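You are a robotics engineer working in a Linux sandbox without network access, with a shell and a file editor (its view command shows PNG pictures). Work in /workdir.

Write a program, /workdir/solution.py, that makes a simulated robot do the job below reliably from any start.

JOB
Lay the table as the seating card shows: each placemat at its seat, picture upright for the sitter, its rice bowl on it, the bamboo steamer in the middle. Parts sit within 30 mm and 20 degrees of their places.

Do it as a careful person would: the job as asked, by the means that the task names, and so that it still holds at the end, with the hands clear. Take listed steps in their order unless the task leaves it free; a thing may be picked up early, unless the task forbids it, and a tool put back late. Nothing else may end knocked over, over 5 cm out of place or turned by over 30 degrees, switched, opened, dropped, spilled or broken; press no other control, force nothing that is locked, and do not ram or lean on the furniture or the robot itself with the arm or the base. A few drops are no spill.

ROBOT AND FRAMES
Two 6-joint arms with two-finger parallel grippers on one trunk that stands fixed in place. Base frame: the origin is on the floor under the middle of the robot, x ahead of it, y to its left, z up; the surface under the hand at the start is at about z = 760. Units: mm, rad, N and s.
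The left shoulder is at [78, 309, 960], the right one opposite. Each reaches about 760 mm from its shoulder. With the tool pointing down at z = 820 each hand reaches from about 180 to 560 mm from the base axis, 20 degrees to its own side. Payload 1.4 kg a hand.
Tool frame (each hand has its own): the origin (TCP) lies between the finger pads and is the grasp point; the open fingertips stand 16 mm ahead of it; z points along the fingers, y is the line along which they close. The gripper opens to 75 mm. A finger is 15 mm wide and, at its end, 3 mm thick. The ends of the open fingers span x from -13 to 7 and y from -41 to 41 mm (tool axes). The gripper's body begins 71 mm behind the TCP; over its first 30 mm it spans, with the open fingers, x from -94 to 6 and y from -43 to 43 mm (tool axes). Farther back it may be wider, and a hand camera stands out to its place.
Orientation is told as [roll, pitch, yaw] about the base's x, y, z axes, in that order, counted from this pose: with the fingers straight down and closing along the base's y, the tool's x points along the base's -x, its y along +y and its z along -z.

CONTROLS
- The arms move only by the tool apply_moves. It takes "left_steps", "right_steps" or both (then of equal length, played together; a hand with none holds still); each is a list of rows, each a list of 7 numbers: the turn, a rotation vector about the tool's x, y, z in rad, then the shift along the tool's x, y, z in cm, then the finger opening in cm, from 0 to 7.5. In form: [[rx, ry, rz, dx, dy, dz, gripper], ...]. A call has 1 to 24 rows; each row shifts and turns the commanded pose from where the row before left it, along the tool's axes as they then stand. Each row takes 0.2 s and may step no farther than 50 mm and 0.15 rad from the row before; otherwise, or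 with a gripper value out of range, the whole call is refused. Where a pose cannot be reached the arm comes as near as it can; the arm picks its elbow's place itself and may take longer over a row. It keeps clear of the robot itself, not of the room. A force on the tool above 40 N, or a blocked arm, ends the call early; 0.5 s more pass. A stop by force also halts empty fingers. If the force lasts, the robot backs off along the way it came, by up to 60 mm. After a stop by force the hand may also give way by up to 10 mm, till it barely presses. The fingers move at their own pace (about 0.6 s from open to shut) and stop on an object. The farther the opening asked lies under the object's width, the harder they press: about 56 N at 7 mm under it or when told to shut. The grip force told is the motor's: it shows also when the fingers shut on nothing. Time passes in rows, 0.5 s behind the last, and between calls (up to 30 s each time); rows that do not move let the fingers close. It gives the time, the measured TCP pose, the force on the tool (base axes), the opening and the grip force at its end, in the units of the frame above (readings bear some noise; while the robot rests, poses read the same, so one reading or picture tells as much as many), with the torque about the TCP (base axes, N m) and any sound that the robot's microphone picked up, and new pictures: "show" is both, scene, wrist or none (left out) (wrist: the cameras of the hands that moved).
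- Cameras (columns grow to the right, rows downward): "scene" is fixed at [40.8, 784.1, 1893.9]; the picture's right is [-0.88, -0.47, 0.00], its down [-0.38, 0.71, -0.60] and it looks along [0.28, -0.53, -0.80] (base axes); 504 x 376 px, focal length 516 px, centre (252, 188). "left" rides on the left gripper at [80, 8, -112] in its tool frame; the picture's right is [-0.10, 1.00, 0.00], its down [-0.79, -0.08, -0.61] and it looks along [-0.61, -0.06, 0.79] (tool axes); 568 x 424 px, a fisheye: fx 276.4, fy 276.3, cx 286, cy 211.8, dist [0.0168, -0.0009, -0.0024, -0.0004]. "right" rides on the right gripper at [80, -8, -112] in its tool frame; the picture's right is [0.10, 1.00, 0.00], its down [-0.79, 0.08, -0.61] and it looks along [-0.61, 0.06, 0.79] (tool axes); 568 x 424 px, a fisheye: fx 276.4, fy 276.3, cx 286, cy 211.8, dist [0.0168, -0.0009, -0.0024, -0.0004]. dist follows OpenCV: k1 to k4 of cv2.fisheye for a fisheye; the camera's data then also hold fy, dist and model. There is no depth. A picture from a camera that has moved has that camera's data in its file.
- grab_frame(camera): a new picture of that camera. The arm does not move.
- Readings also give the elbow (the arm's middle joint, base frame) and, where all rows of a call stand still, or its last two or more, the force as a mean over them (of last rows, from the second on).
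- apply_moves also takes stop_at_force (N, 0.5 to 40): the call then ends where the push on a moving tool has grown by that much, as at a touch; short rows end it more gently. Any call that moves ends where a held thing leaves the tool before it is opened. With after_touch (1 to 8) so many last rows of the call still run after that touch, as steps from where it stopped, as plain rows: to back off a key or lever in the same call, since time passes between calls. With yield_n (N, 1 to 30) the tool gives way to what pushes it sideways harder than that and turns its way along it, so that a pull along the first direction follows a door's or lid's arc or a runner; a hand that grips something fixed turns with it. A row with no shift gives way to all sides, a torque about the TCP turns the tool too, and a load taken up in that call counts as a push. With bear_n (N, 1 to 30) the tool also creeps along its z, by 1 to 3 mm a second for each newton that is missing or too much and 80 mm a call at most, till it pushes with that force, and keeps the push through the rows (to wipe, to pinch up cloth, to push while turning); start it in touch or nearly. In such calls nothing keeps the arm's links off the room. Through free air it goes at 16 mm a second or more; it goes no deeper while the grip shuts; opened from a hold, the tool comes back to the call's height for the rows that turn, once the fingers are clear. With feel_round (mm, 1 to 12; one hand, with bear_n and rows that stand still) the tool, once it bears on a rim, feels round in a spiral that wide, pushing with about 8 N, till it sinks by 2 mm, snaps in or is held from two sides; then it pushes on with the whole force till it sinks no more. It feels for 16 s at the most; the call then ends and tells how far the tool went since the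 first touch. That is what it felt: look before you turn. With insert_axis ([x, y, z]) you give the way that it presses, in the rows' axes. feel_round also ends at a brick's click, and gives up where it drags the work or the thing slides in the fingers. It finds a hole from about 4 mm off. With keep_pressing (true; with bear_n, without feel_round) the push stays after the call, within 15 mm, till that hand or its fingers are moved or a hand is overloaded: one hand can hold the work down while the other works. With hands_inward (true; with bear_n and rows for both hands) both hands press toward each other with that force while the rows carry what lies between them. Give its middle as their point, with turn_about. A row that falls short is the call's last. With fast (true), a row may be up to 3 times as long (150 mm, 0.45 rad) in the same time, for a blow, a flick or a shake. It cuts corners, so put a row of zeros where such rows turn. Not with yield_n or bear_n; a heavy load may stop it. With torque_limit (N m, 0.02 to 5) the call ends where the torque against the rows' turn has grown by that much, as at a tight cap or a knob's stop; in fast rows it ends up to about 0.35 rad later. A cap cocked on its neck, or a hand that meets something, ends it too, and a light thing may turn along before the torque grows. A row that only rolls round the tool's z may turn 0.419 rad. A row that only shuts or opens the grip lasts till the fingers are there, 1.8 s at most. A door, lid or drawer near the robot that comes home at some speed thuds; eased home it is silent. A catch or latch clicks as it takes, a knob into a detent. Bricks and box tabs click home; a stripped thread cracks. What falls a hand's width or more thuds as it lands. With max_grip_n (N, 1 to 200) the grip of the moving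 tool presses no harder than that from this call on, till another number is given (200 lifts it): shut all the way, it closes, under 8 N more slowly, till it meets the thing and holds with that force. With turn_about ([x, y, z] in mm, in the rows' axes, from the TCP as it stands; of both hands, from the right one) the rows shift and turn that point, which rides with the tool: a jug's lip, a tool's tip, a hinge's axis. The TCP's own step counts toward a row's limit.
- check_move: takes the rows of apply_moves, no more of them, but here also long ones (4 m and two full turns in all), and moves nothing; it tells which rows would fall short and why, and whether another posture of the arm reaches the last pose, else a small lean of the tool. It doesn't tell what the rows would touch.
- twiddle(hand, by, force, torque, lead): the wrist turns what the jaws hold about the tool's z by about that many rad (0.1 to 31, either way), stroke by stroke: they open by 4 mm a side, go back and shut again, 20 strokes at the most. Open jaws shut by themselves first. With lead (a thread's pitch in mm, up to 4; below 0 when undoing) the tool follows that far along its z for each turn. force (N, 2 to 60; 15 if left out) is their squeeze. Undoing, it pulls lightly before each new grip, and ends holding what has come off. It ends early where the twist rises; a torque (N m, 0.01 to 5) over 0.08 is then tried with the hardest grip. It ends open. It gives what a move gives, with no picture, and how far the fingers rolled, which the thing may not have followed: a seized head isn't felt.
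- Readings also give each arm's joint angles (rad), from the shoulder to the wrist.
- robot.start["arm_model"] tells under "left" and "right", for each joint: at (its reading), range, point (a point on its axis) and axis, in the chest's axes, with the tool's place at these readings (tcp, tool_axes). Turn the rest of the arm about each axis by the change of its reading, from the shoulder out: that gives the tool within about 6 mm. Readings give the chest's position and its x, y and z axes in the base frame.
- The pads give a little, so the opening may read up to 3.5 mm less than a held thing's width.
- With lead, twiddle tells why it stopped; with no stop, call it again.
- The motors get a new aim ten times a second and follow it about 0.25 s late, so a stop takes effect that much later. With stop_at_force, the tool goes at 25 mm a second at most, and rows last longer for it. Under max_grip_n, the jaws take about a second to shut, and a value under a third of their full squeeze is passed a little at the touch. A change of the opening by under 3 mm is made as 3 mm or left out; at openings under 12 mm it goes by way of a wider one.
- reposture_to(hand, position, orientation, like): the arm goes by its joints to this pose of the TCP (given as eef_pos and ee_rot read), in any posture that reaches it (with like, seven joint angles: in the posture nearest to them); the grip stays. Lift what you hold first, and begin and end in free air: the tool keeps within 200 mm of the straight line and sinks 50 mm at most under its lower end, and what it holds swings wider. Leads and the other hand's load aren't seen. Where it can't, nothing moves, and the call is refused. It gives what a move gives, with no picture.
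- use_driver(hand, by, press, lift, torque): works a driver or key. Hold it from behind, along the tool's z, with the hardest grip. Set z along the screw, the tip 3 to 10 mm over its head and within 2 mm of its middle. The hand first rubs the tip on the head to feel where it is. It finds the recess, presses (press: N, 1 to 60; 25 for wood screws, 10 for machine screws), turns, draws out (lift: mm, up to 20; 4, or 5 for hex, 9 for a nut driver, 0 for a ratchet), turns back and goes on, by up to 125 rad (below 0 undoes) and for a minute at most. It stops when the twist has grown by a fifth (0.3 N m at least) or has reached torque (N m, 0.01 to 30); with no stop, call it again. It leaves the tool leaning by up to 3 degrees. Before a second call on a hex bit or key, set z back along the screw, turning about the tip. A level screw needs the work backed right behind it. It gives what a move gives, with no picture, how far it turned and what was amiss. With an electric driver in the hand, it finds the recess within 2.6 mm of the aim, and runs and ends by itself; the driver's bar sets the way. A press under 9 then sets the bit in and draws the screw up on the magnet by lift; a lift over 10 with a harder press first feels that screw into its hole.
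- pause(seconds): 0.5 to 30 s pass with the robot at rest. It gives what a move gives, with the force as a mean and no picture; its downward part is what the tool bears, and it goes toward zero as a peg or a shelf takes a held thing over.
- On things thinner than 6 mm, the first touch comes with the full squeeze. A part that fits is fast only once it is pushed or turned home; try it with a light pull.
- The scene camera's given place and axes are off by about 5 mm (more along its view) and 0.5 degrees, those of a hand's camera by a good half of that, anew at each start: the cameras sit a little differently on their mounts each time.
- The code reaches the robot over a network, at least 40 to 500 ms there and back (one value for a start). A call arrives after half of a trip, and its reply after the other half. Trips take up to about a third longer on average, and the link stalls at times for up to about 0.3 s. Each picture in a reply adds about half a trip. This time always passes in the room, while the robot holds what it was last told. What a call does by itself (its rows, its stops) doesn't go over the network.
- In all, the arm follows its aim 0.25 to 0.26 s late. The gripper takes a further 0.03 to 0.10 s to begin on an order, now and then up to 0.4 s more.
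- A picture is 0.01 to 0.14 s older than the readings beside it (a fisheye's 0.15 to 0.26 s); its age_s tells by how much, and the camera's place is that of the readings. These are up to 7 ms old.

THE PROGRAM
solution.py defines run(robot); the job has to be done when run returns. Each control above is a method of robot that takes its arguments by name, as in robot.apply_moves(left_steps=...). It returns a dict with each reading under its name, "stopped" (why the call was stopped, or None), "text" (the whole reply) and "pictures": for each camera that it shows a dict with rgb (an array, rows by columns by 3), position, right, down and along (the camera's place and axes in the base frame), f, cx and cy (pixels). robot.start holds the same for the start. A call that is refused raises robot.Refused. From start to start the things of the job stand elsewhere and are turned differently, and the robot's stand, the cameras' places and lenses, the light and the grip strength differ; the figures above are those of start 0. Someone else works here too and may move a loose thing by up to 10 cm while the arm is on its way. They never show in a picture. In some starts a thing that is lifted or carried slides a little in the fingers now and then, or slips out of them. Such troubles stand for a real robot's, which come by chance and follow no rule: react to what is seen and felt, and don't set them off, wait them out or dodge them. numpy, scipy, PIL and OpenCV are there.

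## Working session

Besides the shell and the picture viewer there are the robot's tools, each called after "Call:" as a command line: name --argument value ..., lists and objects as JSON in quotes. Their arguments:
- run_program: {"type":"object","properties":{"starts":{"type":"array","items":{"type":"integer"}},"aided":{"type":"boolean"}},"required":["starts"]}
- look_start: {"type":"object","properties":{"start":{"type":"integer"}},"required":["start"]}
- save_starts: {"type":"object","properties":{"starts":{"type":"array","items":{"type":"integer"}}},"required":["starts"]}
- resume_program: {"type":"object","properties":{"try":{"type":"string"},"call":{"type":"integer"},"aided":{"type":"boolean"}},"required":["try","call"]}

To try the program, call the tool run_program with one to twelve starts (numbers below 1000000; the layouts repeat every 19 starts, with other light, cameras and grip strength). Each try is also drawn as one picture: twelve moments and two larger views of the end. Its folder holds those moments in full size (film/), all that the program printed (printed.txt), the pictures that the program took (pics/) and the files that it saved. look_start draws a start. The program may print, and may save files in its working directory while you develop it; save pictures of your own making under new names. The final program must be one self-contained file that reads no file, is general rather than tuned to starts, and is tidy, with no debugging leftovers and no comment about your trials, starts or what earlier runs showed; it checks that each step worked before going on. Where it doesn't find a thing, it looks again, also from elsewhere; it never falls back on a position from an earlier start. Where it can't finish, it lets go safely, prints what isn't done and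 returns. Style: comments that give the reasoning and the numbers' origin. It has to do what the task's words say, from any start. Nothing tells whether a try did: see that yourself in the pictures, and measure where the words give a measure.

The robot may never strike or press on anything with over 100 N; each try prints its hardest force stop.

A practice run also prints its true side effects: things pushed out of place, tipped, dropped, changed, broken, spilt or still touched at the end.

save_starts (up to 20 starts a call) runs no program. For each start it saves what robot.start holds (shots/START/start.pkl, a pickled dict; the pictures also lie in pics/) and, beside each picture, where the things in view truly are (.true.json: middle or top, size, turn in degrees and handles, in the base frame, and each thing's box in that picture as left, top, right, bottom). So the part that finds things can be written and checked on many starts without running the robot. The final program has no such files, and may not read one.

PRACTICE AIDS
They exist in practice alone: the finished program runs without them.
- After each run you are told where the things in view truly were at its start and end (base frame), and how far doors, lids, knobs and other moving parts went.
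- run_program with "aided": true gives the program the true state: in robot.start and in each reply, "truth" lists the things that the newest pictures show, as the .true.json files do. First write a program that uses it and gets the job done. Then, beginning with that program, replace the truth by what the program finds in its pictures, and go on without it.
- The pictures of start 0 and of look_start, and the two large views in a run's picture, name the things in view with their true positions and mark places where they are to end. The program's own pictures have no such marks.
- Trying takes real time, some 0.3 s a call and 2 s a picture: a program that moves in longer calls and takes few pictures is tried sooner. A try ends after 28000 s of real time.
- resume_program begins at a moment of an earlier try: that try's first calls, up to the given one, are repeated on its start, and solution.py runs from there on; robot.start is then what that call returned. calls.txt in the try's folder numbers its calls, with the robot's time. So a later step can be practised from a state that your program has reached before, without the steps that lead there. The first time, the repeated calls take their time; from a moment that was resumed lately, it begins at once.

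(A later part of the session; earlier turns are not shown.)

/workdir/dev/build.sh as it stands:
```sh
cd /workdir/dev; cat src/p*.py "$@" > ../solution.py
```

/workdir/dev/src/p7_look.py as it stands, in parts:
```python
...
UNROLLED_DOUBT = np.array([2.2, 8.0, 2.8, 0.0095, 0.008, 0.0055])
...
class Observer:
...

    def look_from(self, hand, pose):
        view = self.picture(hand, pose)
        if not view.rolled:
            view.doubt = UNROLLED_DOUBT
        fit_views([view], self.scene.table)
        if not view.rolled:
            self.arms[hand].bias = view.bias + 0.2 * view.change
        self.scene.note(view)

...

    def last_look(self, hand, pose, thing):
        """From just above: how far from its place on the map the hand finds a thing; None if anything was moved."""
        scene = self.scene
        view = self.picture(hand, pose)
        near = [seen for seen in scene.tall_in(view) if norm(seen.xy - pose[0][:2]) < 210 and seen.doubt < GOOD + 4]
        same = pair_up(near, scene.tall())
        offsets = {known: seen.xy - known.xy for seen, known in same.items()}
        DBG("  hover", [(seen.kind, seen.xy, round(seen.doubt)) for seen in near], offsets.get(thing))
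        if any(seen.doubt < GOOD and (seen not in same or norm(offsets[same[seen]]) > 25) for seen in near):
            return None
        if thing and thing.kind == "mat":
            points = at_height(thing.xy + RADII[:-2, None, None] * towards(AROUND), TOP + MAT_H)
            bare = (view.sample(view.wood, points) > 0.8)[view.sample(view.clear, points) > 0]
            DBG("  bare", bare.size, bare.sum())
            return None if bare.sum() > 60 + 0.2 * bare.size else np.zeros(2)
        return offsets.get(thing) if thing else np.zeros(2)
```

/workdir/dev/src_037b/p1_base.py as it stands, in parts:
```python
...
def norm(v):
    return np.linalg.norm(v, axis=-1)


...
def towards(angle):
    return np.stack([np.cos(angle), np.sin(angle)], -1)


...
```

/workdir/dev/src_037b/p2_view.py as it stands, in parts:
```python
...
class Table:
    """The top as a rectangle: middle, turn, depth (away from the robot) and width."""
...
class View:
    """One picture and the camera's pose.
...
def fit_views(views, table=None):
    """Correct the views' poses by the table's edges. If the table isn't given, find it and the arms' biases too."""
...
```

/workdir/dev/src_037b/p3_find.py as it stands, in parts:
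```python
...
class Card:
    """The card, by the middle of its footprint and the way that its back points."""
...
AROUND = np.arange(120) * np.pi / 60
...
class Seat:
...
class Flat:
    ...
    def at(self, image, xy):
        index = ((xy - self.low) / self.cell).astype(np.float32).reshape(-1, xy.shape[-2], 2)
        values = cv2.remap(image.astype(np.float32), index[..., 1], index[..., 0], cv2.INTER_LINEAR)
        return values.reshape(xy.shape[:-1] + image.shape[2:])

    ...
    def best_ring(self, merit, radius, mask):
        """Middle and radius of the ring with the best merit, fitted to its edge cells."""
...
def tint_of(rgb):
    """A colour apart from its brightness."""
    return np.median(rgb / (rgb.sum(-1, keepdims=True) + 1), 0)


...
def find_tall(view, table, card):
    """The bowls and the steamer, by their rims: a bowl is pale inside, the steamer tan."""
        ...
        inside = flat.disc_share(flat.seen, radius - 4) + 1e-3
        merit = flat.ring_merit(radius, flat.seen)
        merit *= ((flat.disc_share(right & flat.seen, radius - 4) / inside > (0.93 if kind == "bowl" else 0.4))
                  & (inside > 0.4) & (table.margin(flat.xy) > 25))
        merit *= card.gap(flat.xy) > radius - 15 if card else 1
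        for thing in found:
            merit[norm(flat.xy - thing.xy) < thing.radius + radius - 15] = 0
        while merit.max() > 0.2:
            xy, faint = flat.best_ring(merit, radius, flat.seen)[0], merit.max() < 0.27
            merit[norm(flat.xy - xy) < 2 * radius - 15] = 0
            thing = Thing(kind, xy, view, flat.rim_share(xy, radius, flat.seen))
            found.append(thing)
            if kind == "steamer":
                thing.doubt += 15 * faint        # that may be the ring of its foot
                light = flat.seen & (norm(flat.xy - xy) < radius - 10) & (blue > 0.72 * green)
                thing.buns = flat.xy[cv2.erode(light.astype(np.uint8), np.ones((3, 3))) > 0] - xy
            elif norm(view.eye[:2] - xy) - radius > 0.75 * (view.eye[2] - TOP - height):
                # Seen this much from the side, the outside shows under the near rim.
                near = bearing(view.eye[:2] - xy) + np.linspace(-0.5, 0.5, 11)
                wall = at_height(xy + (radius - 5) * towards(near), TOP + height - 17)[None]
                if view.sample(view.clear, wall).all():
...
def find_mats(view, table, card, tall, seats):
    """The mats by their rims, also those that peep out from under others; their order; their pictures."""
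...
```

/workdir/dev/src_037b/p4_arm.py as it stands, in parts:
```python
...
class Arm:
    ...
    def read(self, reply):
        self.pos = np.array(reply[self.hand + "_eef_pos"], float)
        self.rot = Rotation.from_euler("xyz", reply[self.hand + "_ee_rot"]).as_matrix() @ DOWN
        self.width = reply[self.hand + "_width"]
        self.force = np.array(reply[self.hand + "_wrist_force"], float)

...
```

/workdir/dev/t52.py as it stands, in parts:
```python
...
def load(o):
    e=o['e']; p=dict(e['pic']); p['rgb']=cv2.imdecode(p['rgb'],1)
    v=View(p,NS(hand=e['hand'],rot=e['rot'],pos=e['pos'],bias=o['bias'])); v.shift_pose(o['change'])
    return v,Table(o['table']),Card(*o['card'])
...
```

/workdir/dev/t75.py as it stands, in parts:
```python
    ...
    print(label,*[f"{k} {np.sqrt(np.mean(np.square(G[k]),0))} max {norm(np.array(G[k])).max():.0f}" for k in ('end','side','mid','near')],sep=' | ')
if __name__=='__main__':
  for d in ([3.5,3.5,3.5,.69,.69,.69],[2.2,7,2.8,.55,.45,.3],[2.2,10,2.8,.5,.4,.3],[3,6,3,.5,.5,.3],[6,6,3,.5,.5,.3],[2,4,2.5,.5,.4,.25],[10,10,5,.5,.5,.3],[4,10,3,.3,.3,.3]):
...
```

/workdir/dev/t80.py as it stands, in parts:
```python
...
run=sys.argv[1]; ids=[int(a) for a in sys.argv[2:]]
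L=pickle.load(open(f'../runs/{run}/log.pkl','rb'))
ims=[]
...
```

View /tmp/v.png

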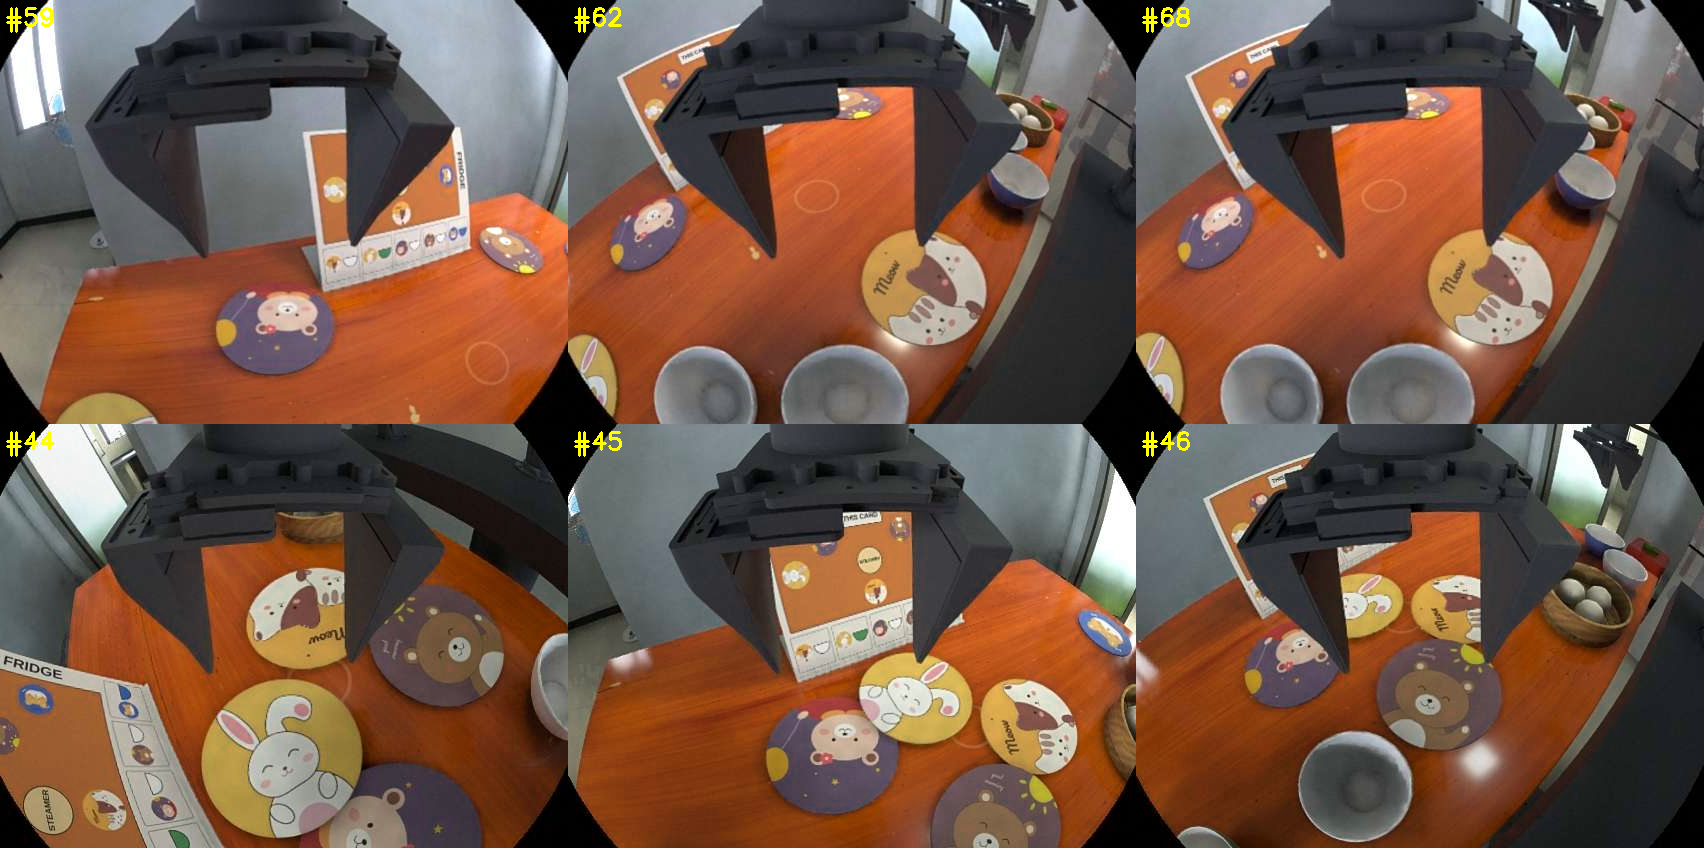

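```bash
cd /workdir/dev; head -20 ds.py; cat > t82.py <<'EOF'
import sys,glob,pickle
from types import SimpleNamespace as NS
src=''.join(open(f).read() for f in sorted(glob.glob('src/p*.py')))
src=src.replace("            found.append(thing)\n","            found.append(thing); thing.flat=flat; thing.merit=top; thing.r=flat.best_ring(m0, radius, flat.seen)[1]\n").replace("            xy, faint = flat","            top=merit.max(); m0=merit.copy()\n            xy, faint = flat")
def DBG(*a): pass
exec(src)
def logview(e):
    p=dict(e['pic']); p['rgb']=cv2.imdecode(p['rgb'],1)
    v=View(p,NS(hand=e['hand'],rot=e['rot'],pos=e['pos'],bias=e['bias'])); table=Table(e['table'])
    if e['tag']=='look_from':
        if not v.rolled: v.doubt=UNROLLED_DOUBT
        fit_views([v],table)
    return v,table,Card(*e['card'])
if __name__=='__main__':
  out=[]
  for run in sys.argv[2:]:
    L=pickle.load(open(f'../runs/{run}/log.pkl','rb'))
    for i,e in enumerate(L[:125]):
        if e['table'] is None or e['tag'] not in('look_from','last_look'): continue
        v,table,card=logview(e)
        for t in find_tall(v,table,card):
            tr=[np.array(x['centre'][:2]) for x in e['truth'] if t.kind in x['name']]
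            err=min([norm(t.xy-q) for q in tr]+[999]); f=t.flat
            ins=f.seen&(norm(f.xy-t.xy)<t.radius-7); rgb=f.rgb[ins]
            wood=np.median(np.append(f.rgb[...,0][f.seen&(f.wood>.8)],1))
            g=rgb[:,1]; sat=(rgb.max(1)-rgb.min(1))/rgb.max(1).clip(1)
            out.append(dict(run=run,i=i,kind=t.kind,err=err,merit=t.merit,r=t.r,doubt=t.doubt,g=np.percentile(g,[10,50,90])/wood,sat=np.median(sat),edge=np.abs(f.edge[ins]).mean(),strong=(np.abs(f.edge[ins])>.7).mean(),tint=tint_of(rgb),tag=e['tag'],
              rim=np.median(f.at(f.rgb,t.xy+(t.radius-3)*towards(AROUND))[:,1])/wood, outwood=(f.at(f.wood,t.xy+(t.radius+7)*towards(AROUND))>.7).mean()))
  pickle.dump(out,open(sys.argv[1],'wb'))
EOF
(OMP_NUM_THREADS=1 timeout 570 python3 t82.py /tmp/B0.pkl 038_start45 038_start66 038_start58 038_start61 037_start49 037_start40 038_start63 & OMP_NUM_THREADS=1 timeout 570 python3 t82.py /tmp/B1.pkl 038_start68 034_start23 038_start60 038_start65 038_start67 037_start51 038_start59; wait); ls -la /tmp/B?.pkl
```

```text
import pickle,glob,os
exec(''.join(open(f'/workdir/dev/src/{f}').read() for f in sorted(os.listdir('/workdir/dev/src')) if f.endswith('.py')))
def DBG(*a): pass
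np.set_printoptions(precision=1,suppress=True,linewidth=200)
from types import SimpleNamespace as NS
def mk(p,hand,pos,bias=None,rot=None): return View(p,NS(hand=hand,rot=np.array([p['right'],p['down'],p['along']],float).T if rot is None else rot,pos=np.array(pos,float),bias=np.zeros(6) if bias is None else bias))
def views_of(path):
    out=[]
    for e in pickle.load(open(path,'rb')):
        p=dict(e['pic']); p['rgb']=cv2.imdecode(p['rgb'],1)
        v=mk(p,e['hand'],e['pos'],e.get('bias'),e.get('rot')); v.tag=e['tag']; v.truth=e.get('truth'); v.entry=e; out.append(v)
    return out
SURV={int(f.split('start')[1].split('/')[0]):f for f in glob.glob('/workdir/runs/020_start*/survey.pkl')}
SURV=dict(sorted(SURV.items()))
def fit_table(vs): return fit_views([v for v in vs if v.tag!='card'],Table([545,0,0.0,*TABLE_SIZE]),np.array([100,100,.2,15,15]))
def dataset(): return pickle.load(open('/workdir/dev/D.pkl','rb'))
def view_of(e,fit=True):
    p=dict(e['pic']); p['rgb']=cv2.imdecode(p['rgb'],1)
    v=mk(p,e['hand'],e['pos'],e.get('bias'),e.get('rot')); t=Table(e['table'])
    if fit: fit_views([v],t)
-rw-r--r-- 1 agent agent 256966 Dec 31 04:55 /tmp/B0.pkl
-rw-r--r-- 1 agent agent 284779 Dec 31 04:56 /tmp/B1.pkl
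```

```bash
cd /workdir/dev; cat > t83.py <<'EOF'
import pickle,numpy as np
np.set_printoptions(precision=2,suppress=True,linewidth=200)
B=pickle.load(open('/tmp/B0.pkl','rb'))+pickle.load(open('/tmp/B1.pkl','rb'))
for kind in('bowl','steamer'):
    T=[b for b in B if b['kind']==kind and b['err']<45]; F=[b for b in B if b['kind']==kind and b['err']>=45]
    print(kind,len(T),len(F))
    for k in('merit','r','sat','edge','strong','rim','outwood'):
        print('  ',k,np.percentile([b[k] for b in T],[0,0.5,2,10,50,90,98,99.5,100]))
    for j in range(3): print('   g',j,np.percentile([b['g'][j] for b in T],[0,0.5,2,10,50,90,98,99.5,100]))
    for b in F[:40]: print('  F',b['run'],b['i'],b['tag'][:5],'err %.0f merit %.2f r %.0f doubt %.0f sat %.2f edge %.3f strong %.3f rim %.2f outwood %.2f'%tuple(b[k] for k in('err','merit','r','doubt','sat','edge','strong','rim','outwood')),b['g'],b['tint'])
EOF
python3 t83.py
```

```text
bowl 1471 3
   merit [0.2  0.21 0.23 0.3  0.5  0.7  0.76 0.79 0.82]
   r [55.32 55.9  56.24 56.82 57.79 58.67 59.1  59.34 60.24]
   sat [0.   0.   0.02 0.04 0.07 0.14 0.18 0.2  0.22]
   edge [0.01 0.02 0.02 0.03 0.06 0.08 0.09 0.1  0.11]
   strong [0.   0.   0.   0.   0.01 0.03 0.05 0.06 0.08]
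   rim [0.   0.   0.13 0.68 0.95 1.2  1.35 1.54 1.77]
   outwood [0.   0.   0.   0.07 0.46 0.88 1.   1.   1.  ]
   g 0 [0.31 0.35 0.39 0.56 0.78 1.   1.13 1.32 1.45]
   g 1 [0.37 0.43 0.5  0.66 0.9  1.13 1.28 1.46 1.64]
   g 2 [0.47 0.58 0.64 0.77 1.03 1.31 1.51 1.68 1.81]
  F 038_start66 33 look_ err 228 merit 0.20 r 57 doubt 3 sat 0.18 edge 0.106 strong 0.083 rim 0.60 outwood 0.54 [0.57 0.62 1.23] [0.35 0.3  0.34]
  F 038_start66 68 look_ err 295 merit 0.20 r 57 doubt 14 sat 0.18 edge 0.131 strong 0.098 rim 0.39 outwood 0.46 [0.39 0.45 0.9 ] [0.35 0.3  0.34]
  F 038_start59 30 last_ err 48 merit 0.25 r 57 doubt 27 sat 0.10 edge 0.039 strong 0.009 rim 0.59 outwood 0.00 [0.71 0.76 0.84] [0.35 0.34 0.31]
steamer 316 0
   merit [0.2  0.2  0.22 0.29 0.46 0.64 0.69 0.75 0.77]
   r [85.66 86.11 86.45 87.18 88.34 89.19 89.54 89.78 89.96]
   sat [0.26 0.31 0.37 0.48 0.54 0.58 0.61 0.63 0.67]
   edge [0.11 0.11 0.12 0.14 0.16 0.17 0.18 0.2  0.22]
   strong [0.05 0.06 0.08 0.1  0.13 0.15 0.17 0.19 0.22]
   rim [0.   0.   0.   0.36 0.68 0.89 0.99 1.03 1.06]
   outwood [0.   0.03 0.1  0.26 0.61 0.9  0.98 1.   1.  ]
   g 0 [0.07 0.08 0.11 0.13 0.22 0.28 0.32 0.35 0.37]
   g 1 [0.23 0.24 0.26 0.3  0.42 0.51 0.59 0.61 0.76]
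   g 2 [0.47 0.5  0.51 0.72 1.06 1.25 1.38 1.51 1.57]
```

```bash
cd /workdir/dev; sed -e 's/^def DBG.*/src=src.replace("(0.93 if kind","(0.85 if kind").replace("while merit.max() > 0.2:","while merit.max() > 0.16:")\ndef DBG(*a): pass/' t82.py > t82b.py; (OMP_NUM_THREADS=1 timeout 570 python3 t82b.py /tmp/B2.pkl 038_start45 038_start66 037_start49 038_start63 & OMP_NUM_THREADS=1 timeout 570 python3 t82b.py /tmp/B3.pkl 038_start68 034_start23 038_start67 038_start59; wait); cat > t84.py <<'EOF'
import pickle,numpy as np
np.set_printoptions(precision=2,suppress=True,linewidth=200)
B=pickle.load(open('/tmp/B0.pkl','rb'))+pickle.load(open('/tmp/B1.pkl','rb'))
T=[b for b in B if b['kind']=='bowl' and b['err']<45]
B=pickle.load(open('/tmp/B2.pkl','rb'))+pickle.load(open('/tmp/B3.pkl','rb'))
F=[b for b in B if b['kind']=='bowl' and b['err']>=60]
print(len(T),len(F))
P=[0,0.5,2,10,50,90,98,99.5,100]
for nm,f in dict(r9050=lambda b:b['g'][2]/b['g'][1],r9010=lambda b:b['g'][2]/b['g'][0],edge=lambda b:b['edge']*10,merit=lambda b:b['merit'],me=lambda b:b['merit']-2*b['edge'],sat=lambda b:b['sat']).items():
    print(nm,'T',np.percentile([f(b) for b in T],P),'F',np.percentile([f(b) for b in F],P))
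print(np.mean([b['merit']<.27 for b in T if b['doubt']<9]))
for b in F:
    if b['g'][2]/b['g'][1]<1.5: print('  F',b['run'],b['i'],b['tag'][:5],'err %.0f merit %.2f r %.0f doubt %.0f sat %.2f edge %.3f strong %.3f rim %.2f outwood %.2f'%tuple(b[k] for k in('err','merit','r','doubt','sat','edge','strong','rim','outwood')),b['g'],b['tint'])
EOF
python3 t84.py
```

```text
1471 49
r9050 T [1.01 1.02 1.03 1.05 1.12 1.34 1.53 1.84 2.  ] F [1.03 1.03 1.04 1.29 2.02 2.14 2.26 2.41 2.46]
r9010 T [1.05 1.07 1.1  1.14 1.32 1.67 1.89 2.21 2.49] F [1.12 1.15 1.25 1.98 2.31 2.64 3.1  3.48 3.61]
edge T [0.15 0.19 0.25 0.33 0.55 0.81 0.94 1.02 1.15] F [0.39 0.43 0.56 1.06 1.2  1.39 1.64 1.66 1.66]
merit T [0.2  0.21 0.23 0.3  0.5  0.7  0.76 0.79 0.82] F [0.16 0.16 0.16 0.16 0.18 0.22 0.25 0.26 0.26]
me T [0.05 0.09 0.14 0.2  0.39 0.57 0.63 0.66 0.7 ] F [-0.17 -0.17 -0.17 -0.11 -0.05 -0.01  0.06  0.09  0.1 ]
sat T [0.   0.   0.02 0.04 0.07 0.14 0.18 0.2  0.22] F [0.03 0.04 0.07 0.15 0.19 0.21 0.22 0.22 0.22]
0.0036231884057971015
  F 038_start45 88 last_ err 76 merit 0.17 r 58 doubt 63 sat 0.07 edge 0.039 strong 0.003 rim 1.01 outwood 0.00 [1.01 1.09 1.13] [0.33 0.35 0.32]
  F 038_start66 64 last_ err 297 merit 0.16 r 56 doubt 10 sat 0.16 edge 0.166 strong 0.154 rim 0.08 outwood 0.30 [0.43 0.82 0.93] [0.36 0.32 0.31]
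  F 038_start66 104 look_ err 106 merit 0.16 r 57 doubt 15 sat 0.16 edge 0.164 strong 0.136 rim 0.46 outwood 0.44 [0.52 0.81 1.05] [0.36 0.32 0.32]
  F 037_start49 50 last_ err 215 merit 0.21 r 56 doubt 10 sat 0.18 edge 0.122 strong 0.088 rim 0.46 outwood 0.62 [0.6  0.67 0.97] [0.33 0.31 0.36]
  F 037_start49 61 look_ err 270 merit 0.16 r 57 doubt 22 sat 0.19 edge 0.145 strong 0.098 rim 0.41 outwood 0.55 [0.42 0.79 0.98] [0.36 0.32 0.31]
  F 037_start49 76 last_ err 114 merit 0.18 r 58 doubt 9 sat 0.07 edge 0.148 strong 0.147 rim 1.08 outwood 0.41 [0.6  1.39 1.47] [0.34 0.34 0.32]
  F 038_start68 75 last_ err 224 merit 0.17 r 58 doubt 50 sat 0.03 edge 0.057 strong 0.019 rim 1.27 outwood 0.00 [1.23 1.5  1.54] [0.33 0.33 0.34]
```

```bash
cd /workdir/dev; ls ../runs/038_start68/pics | wc -l; ls ../runs/038_start68/pics | head -8; cat > t85.py <<'EOF'
exec(open('t82.py').read().split("if __name__")[0])
import json
np.set_printoptions(precision=2,suppress=True,linewidth=200)
def rawview(run,e):
    for f in sorted(glob.glob(f'../runs/{run}/pics/*_{e["hand"]}.json')):
        j=json.load(open(f))
        if norm(np.array(j['position'])-e['pic']['position'])<0.06:
            e=dict(e); e['pic']=dict(e['pic']); e['pic']['rgb']=cv2.imencode('.png',cv2.imread(f[:-5]+'.png')[...,::-1])[1]; return logview(e)
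if __name__=='__main__':
  for run,ids in (('038_start68',[59,62,68,76]),('038_start45',[44]),('038_start66',[33,63]),('037_start49',[31])):
    L=pickle.load(open(f'../runs/{run}/log.pkl','rb'))
    for i in ids:
        r=rawview(run,L[i])
        if not r: print(run,i,'no raw'); continue
        for t in find_tall(*r):
            f=t.flat; ins=f.seen&(norm(f.xy-t.xy)<t.radius-7); g=np.percentile(f.rgb[ins][:,1],[50,90])
            print(run,i,t.kind,t.xy.round(),'merit %.2f doubt %.0f edge %.3f r %.2f'%(t.merit,t.doubt,np.abs(f.edge[ins]).mean(),g[1]/g[0]))
  B=pickle.load(open('/tmp/B0.pkl','rb'))+pickle.load(open('/tmp/B1.pkl','rb'))
  print([np.mean([b['merit']<m for b in B if b['doubt']<13 and b['kind']=='bowl']) for m in (.27,.3,.33)])
EOF
python3 t85.py
```

```text
228
000_left.json
000_left.png
000_right.json
000_right.png
000_scene.json
000_scene.png
003_left.json
003_left.png
038_start68 59 bowl [597. 252.] merit 0.20 doubt 3 edge 0.105 r 2.17
038_start68 62 bowl [239. 170.] merit 0.45 doubt 8 edge 0.078 r 1.16
038_start68 62 bowl [329. 278.] merit 0.42 doubt 8 edge 0.080 r 1.25
038_start68 62 bowl [ 249. -256.] merit 0.35 doubt 13 edge 0.024 r 1.07
038_start68 62 bowl [571. 233.] merit 0.22 doubt 6 edge 0.104 r 2.14
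038_start68 68 bowl [329. 278.] merit 0.43 doubt 8 edge 0.079 r 1.26
038_start68 68 bowl [239. 171.] merit 0.42 doubt 8 edge 0.070 r 1.16
038_start68 68 bowl [ 248. -254.] merit 0.38 doubt 13 edge 0.023 r 1.07
038_start68 68 bowl [570. 232.] merit 0.21 doubt 6 edge 0.103 r 2.15
038_start68 76 bowl [586. 273.] merit 0.21 doubt 3 edge 0.105 r 2.14
038_start45 44 bowl [514. 209.] merit 0.23 doubt 9 edge 0.092 r 2.47
038_start66 33 bowl [469. 158.] merit 0.20 doubt 3 edge 0.105 r 2.00
038_start66 63 bowl [590. 204.] merit 0.22 doubt 11 edge 0.097 r 2.10
[np.float64(0.017210144927536232), np.float64(0.036231884057971016), np.float64(0.0625)]
```

```bash
cd /workdir/dev; cat > t86.py <<'EOF'
exec(open('t85.py').read().split("if __name__=='__main__':\n  for run,ids")[0])
for run,ids in (('038_start57',[0,1,2,3,7,12,13,14]),('038_start45',[0,1,2,3,16,17,18,19,20]),('034_start23',[0,1,2,3])):
    L=pickle.load(open(f'../runs/{run}/log.pkl','rb'))
    ref=next(e for e in L if e['seats'])
    seats=[Seat(xy,p) for xy,p,t in ref['seats']]
    for i in ids:
        e=dict(L[i])
        if e['table'] is None:
            e.update(table=ref['table'],card=ref['card'],tag='look_from',bias=next(x for x in L[5:] if x['hand']==e['hand'])['bias'])
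        v,table,card=rawview(run,e)
        tall=find_tall(v,table,card); M=find_mats(v,table,card,tall,seats)
        print(run,i,'eye',v.eye.round(),*[f"{'N' if m.seat else 'm'}{m.xy.round()}d{m.doubt:.0f}/{len(m.below)}" for m in M])
EOF
python3 t86.py; head -5 ../runs/038_start45/dbg.txt | cut -c1-300; grep -n "+mat" ../runs/038_start45/dbg.txt | cut -c1-200
```

```text
038_start57 0 eye [ 356.  401. 1089.] N[547.  66.]d7/0 m[322. 190.]d13/0 N[493. -37.]d19/1
038_start57 1 eye [ 381.  148. 1088.] N[491. -36.]d3/3 N[ 526. -102.]d4/1 N[547.  68.]d6/0 m[ 506. -116.]d4/0
038_start57 2 eye [ 358. -399. 1087.] m[ 521. -107.]d6/1 m[ 503. -120.]d5/0 m[543.  67.]d21/0
038_start57 3 eye [ 379. -141. 1089.] N[545.  70.]d3/0 m[ 524. -105.]d9/0 m[ 629. -411.]d16/1 m[ 591. -380.]d15/0 m[491. -34.]d9/2
038_start57 7 eye [ 282. -479. 1092.] N[ 522. -105.]d18/1 m[ 503. -118.]d16/0
038_start57 12 eye [ 244. -265. 1091.] N[ 522. -105.]d11/1 m[ 503. -119.]d10/0 m[487. -37.]d13/2
038_start57 13 eye [ 462.  -66. 1031.] m[ 524. -101.]d4/1 m[ 504. -116.]d3/0 m[547.  73.]d14/0
038_start57 14 eye [ 423.   -6. 1031.] N[546.  74.]d8/0 N[489. -35.]d3/3 N[ 523. -102.]d6/1 m[ 502. -117.]d5/0
038_start45 0 eye [ 354.  401. 1088.] N[501. 126.]d5/0 m[472. -46.]d20/0
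038_start45 1 eye [ 378.  141. 1093.] m[472. -43.]d7/1 N[504. 127.]d11/0 m[451. -57.]d8/0
038_start45 2 eye [ 363. -394. 1096.] m[475. -44.]d13/1 m[455. -56.]d12/0
038_start45 3 eye [ 384. -140. 1094.] N[501. 143.]d5/0 m[471. -34.]d9/0 N[436.  41.]d7/1
038_start45 16 eye [ 518.  187. 1030.] N[500. 123.]d3/0 m[448. -60.]d14/0
038_start45 17 eye [ 463.   99. 1027.] N[474. -44.]d5/1 N[444.  24.]d4/3 m[452. -59.]d6/0 m[ 305. -237.]d29/0 m[504. 127.]d11/0
038_start45 18 eye [ 478.   76. 1034.] N[474. -44.]d4/1 N[444.  24.]d3/3 m[453. -58.]d5/0 m[ 305. -237.]d27/0 m[504. 127.]d11/0
038_start45 19 eye [ 477.   35. 1028.] N[474. -44.]d3/1 N[442.  25.]d6/3 m[453. -58.]d3/0 m[ 304. -237.]d20/0 m[505. 128.]d12/0
038_start45 20 eye [ 231. -269. 1090.] N[439.  29.]d13/3 N[503. 137.]d18/0 m[450. -55.]d10/0 m[471. -43.]d12/1
034_start23 0 eye [ 353.  401. 1087.] N[555.  61.]d8/0
034_start23 1 eye [ 377.  145. 1088.] m[ 523. -100.]d4/1 N[558.  69.]d8/0 m[ 502. -112.]d4/0
034_start23 2 eye [ 357. -400. 1092.] N[494. -41.]d13/3 N[ 521. -108.]d6/1 m[ 502. -120.]d5/0 m[557.  68.]d20/0
034_start23 3 eye [ 383. -144. 1093.] N[559.  67.]d4/0 N[ 526. -105.]d9/0 m[ 624. -372.]d13/0 m[497. -33.]d8/2 m[ 580. -338.]d12/0
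table [515.  36.] 2.9120902846385577 [ 699. 1241.] [[0, 3], [0, 1, 3], [0, 1, 2, 3], [0, 3], [0, 1], [0, 1], [0]]
card [ -11.  496.  -11. -496. -241.   -1.  143.  276.  144. -276.] [-26.  -0.] [5. 9. 6. 8. 8.]
card view left 470 [0, 1] (array([730., 115.]), np.float64(3.752700421750151)) True
MAP bowl[282 440] bowl[292 229] bowl[502 368] brown[437  38]a-99/4 dog[471 -39]/1 rabbit[501 133]a-18/1 mat[449 -56] mat[428  51]/1 bowl[ 291 -247] bowl[ 282 -419] steamer[ 501 -314] bias [-0.  0. -1.  1. -1. -2.] [ 1. -0.  1.  2.  3. -2.]
STEP 0 c13 t25 park a bowl l bowl[502 368] to [328. 577.]  
```

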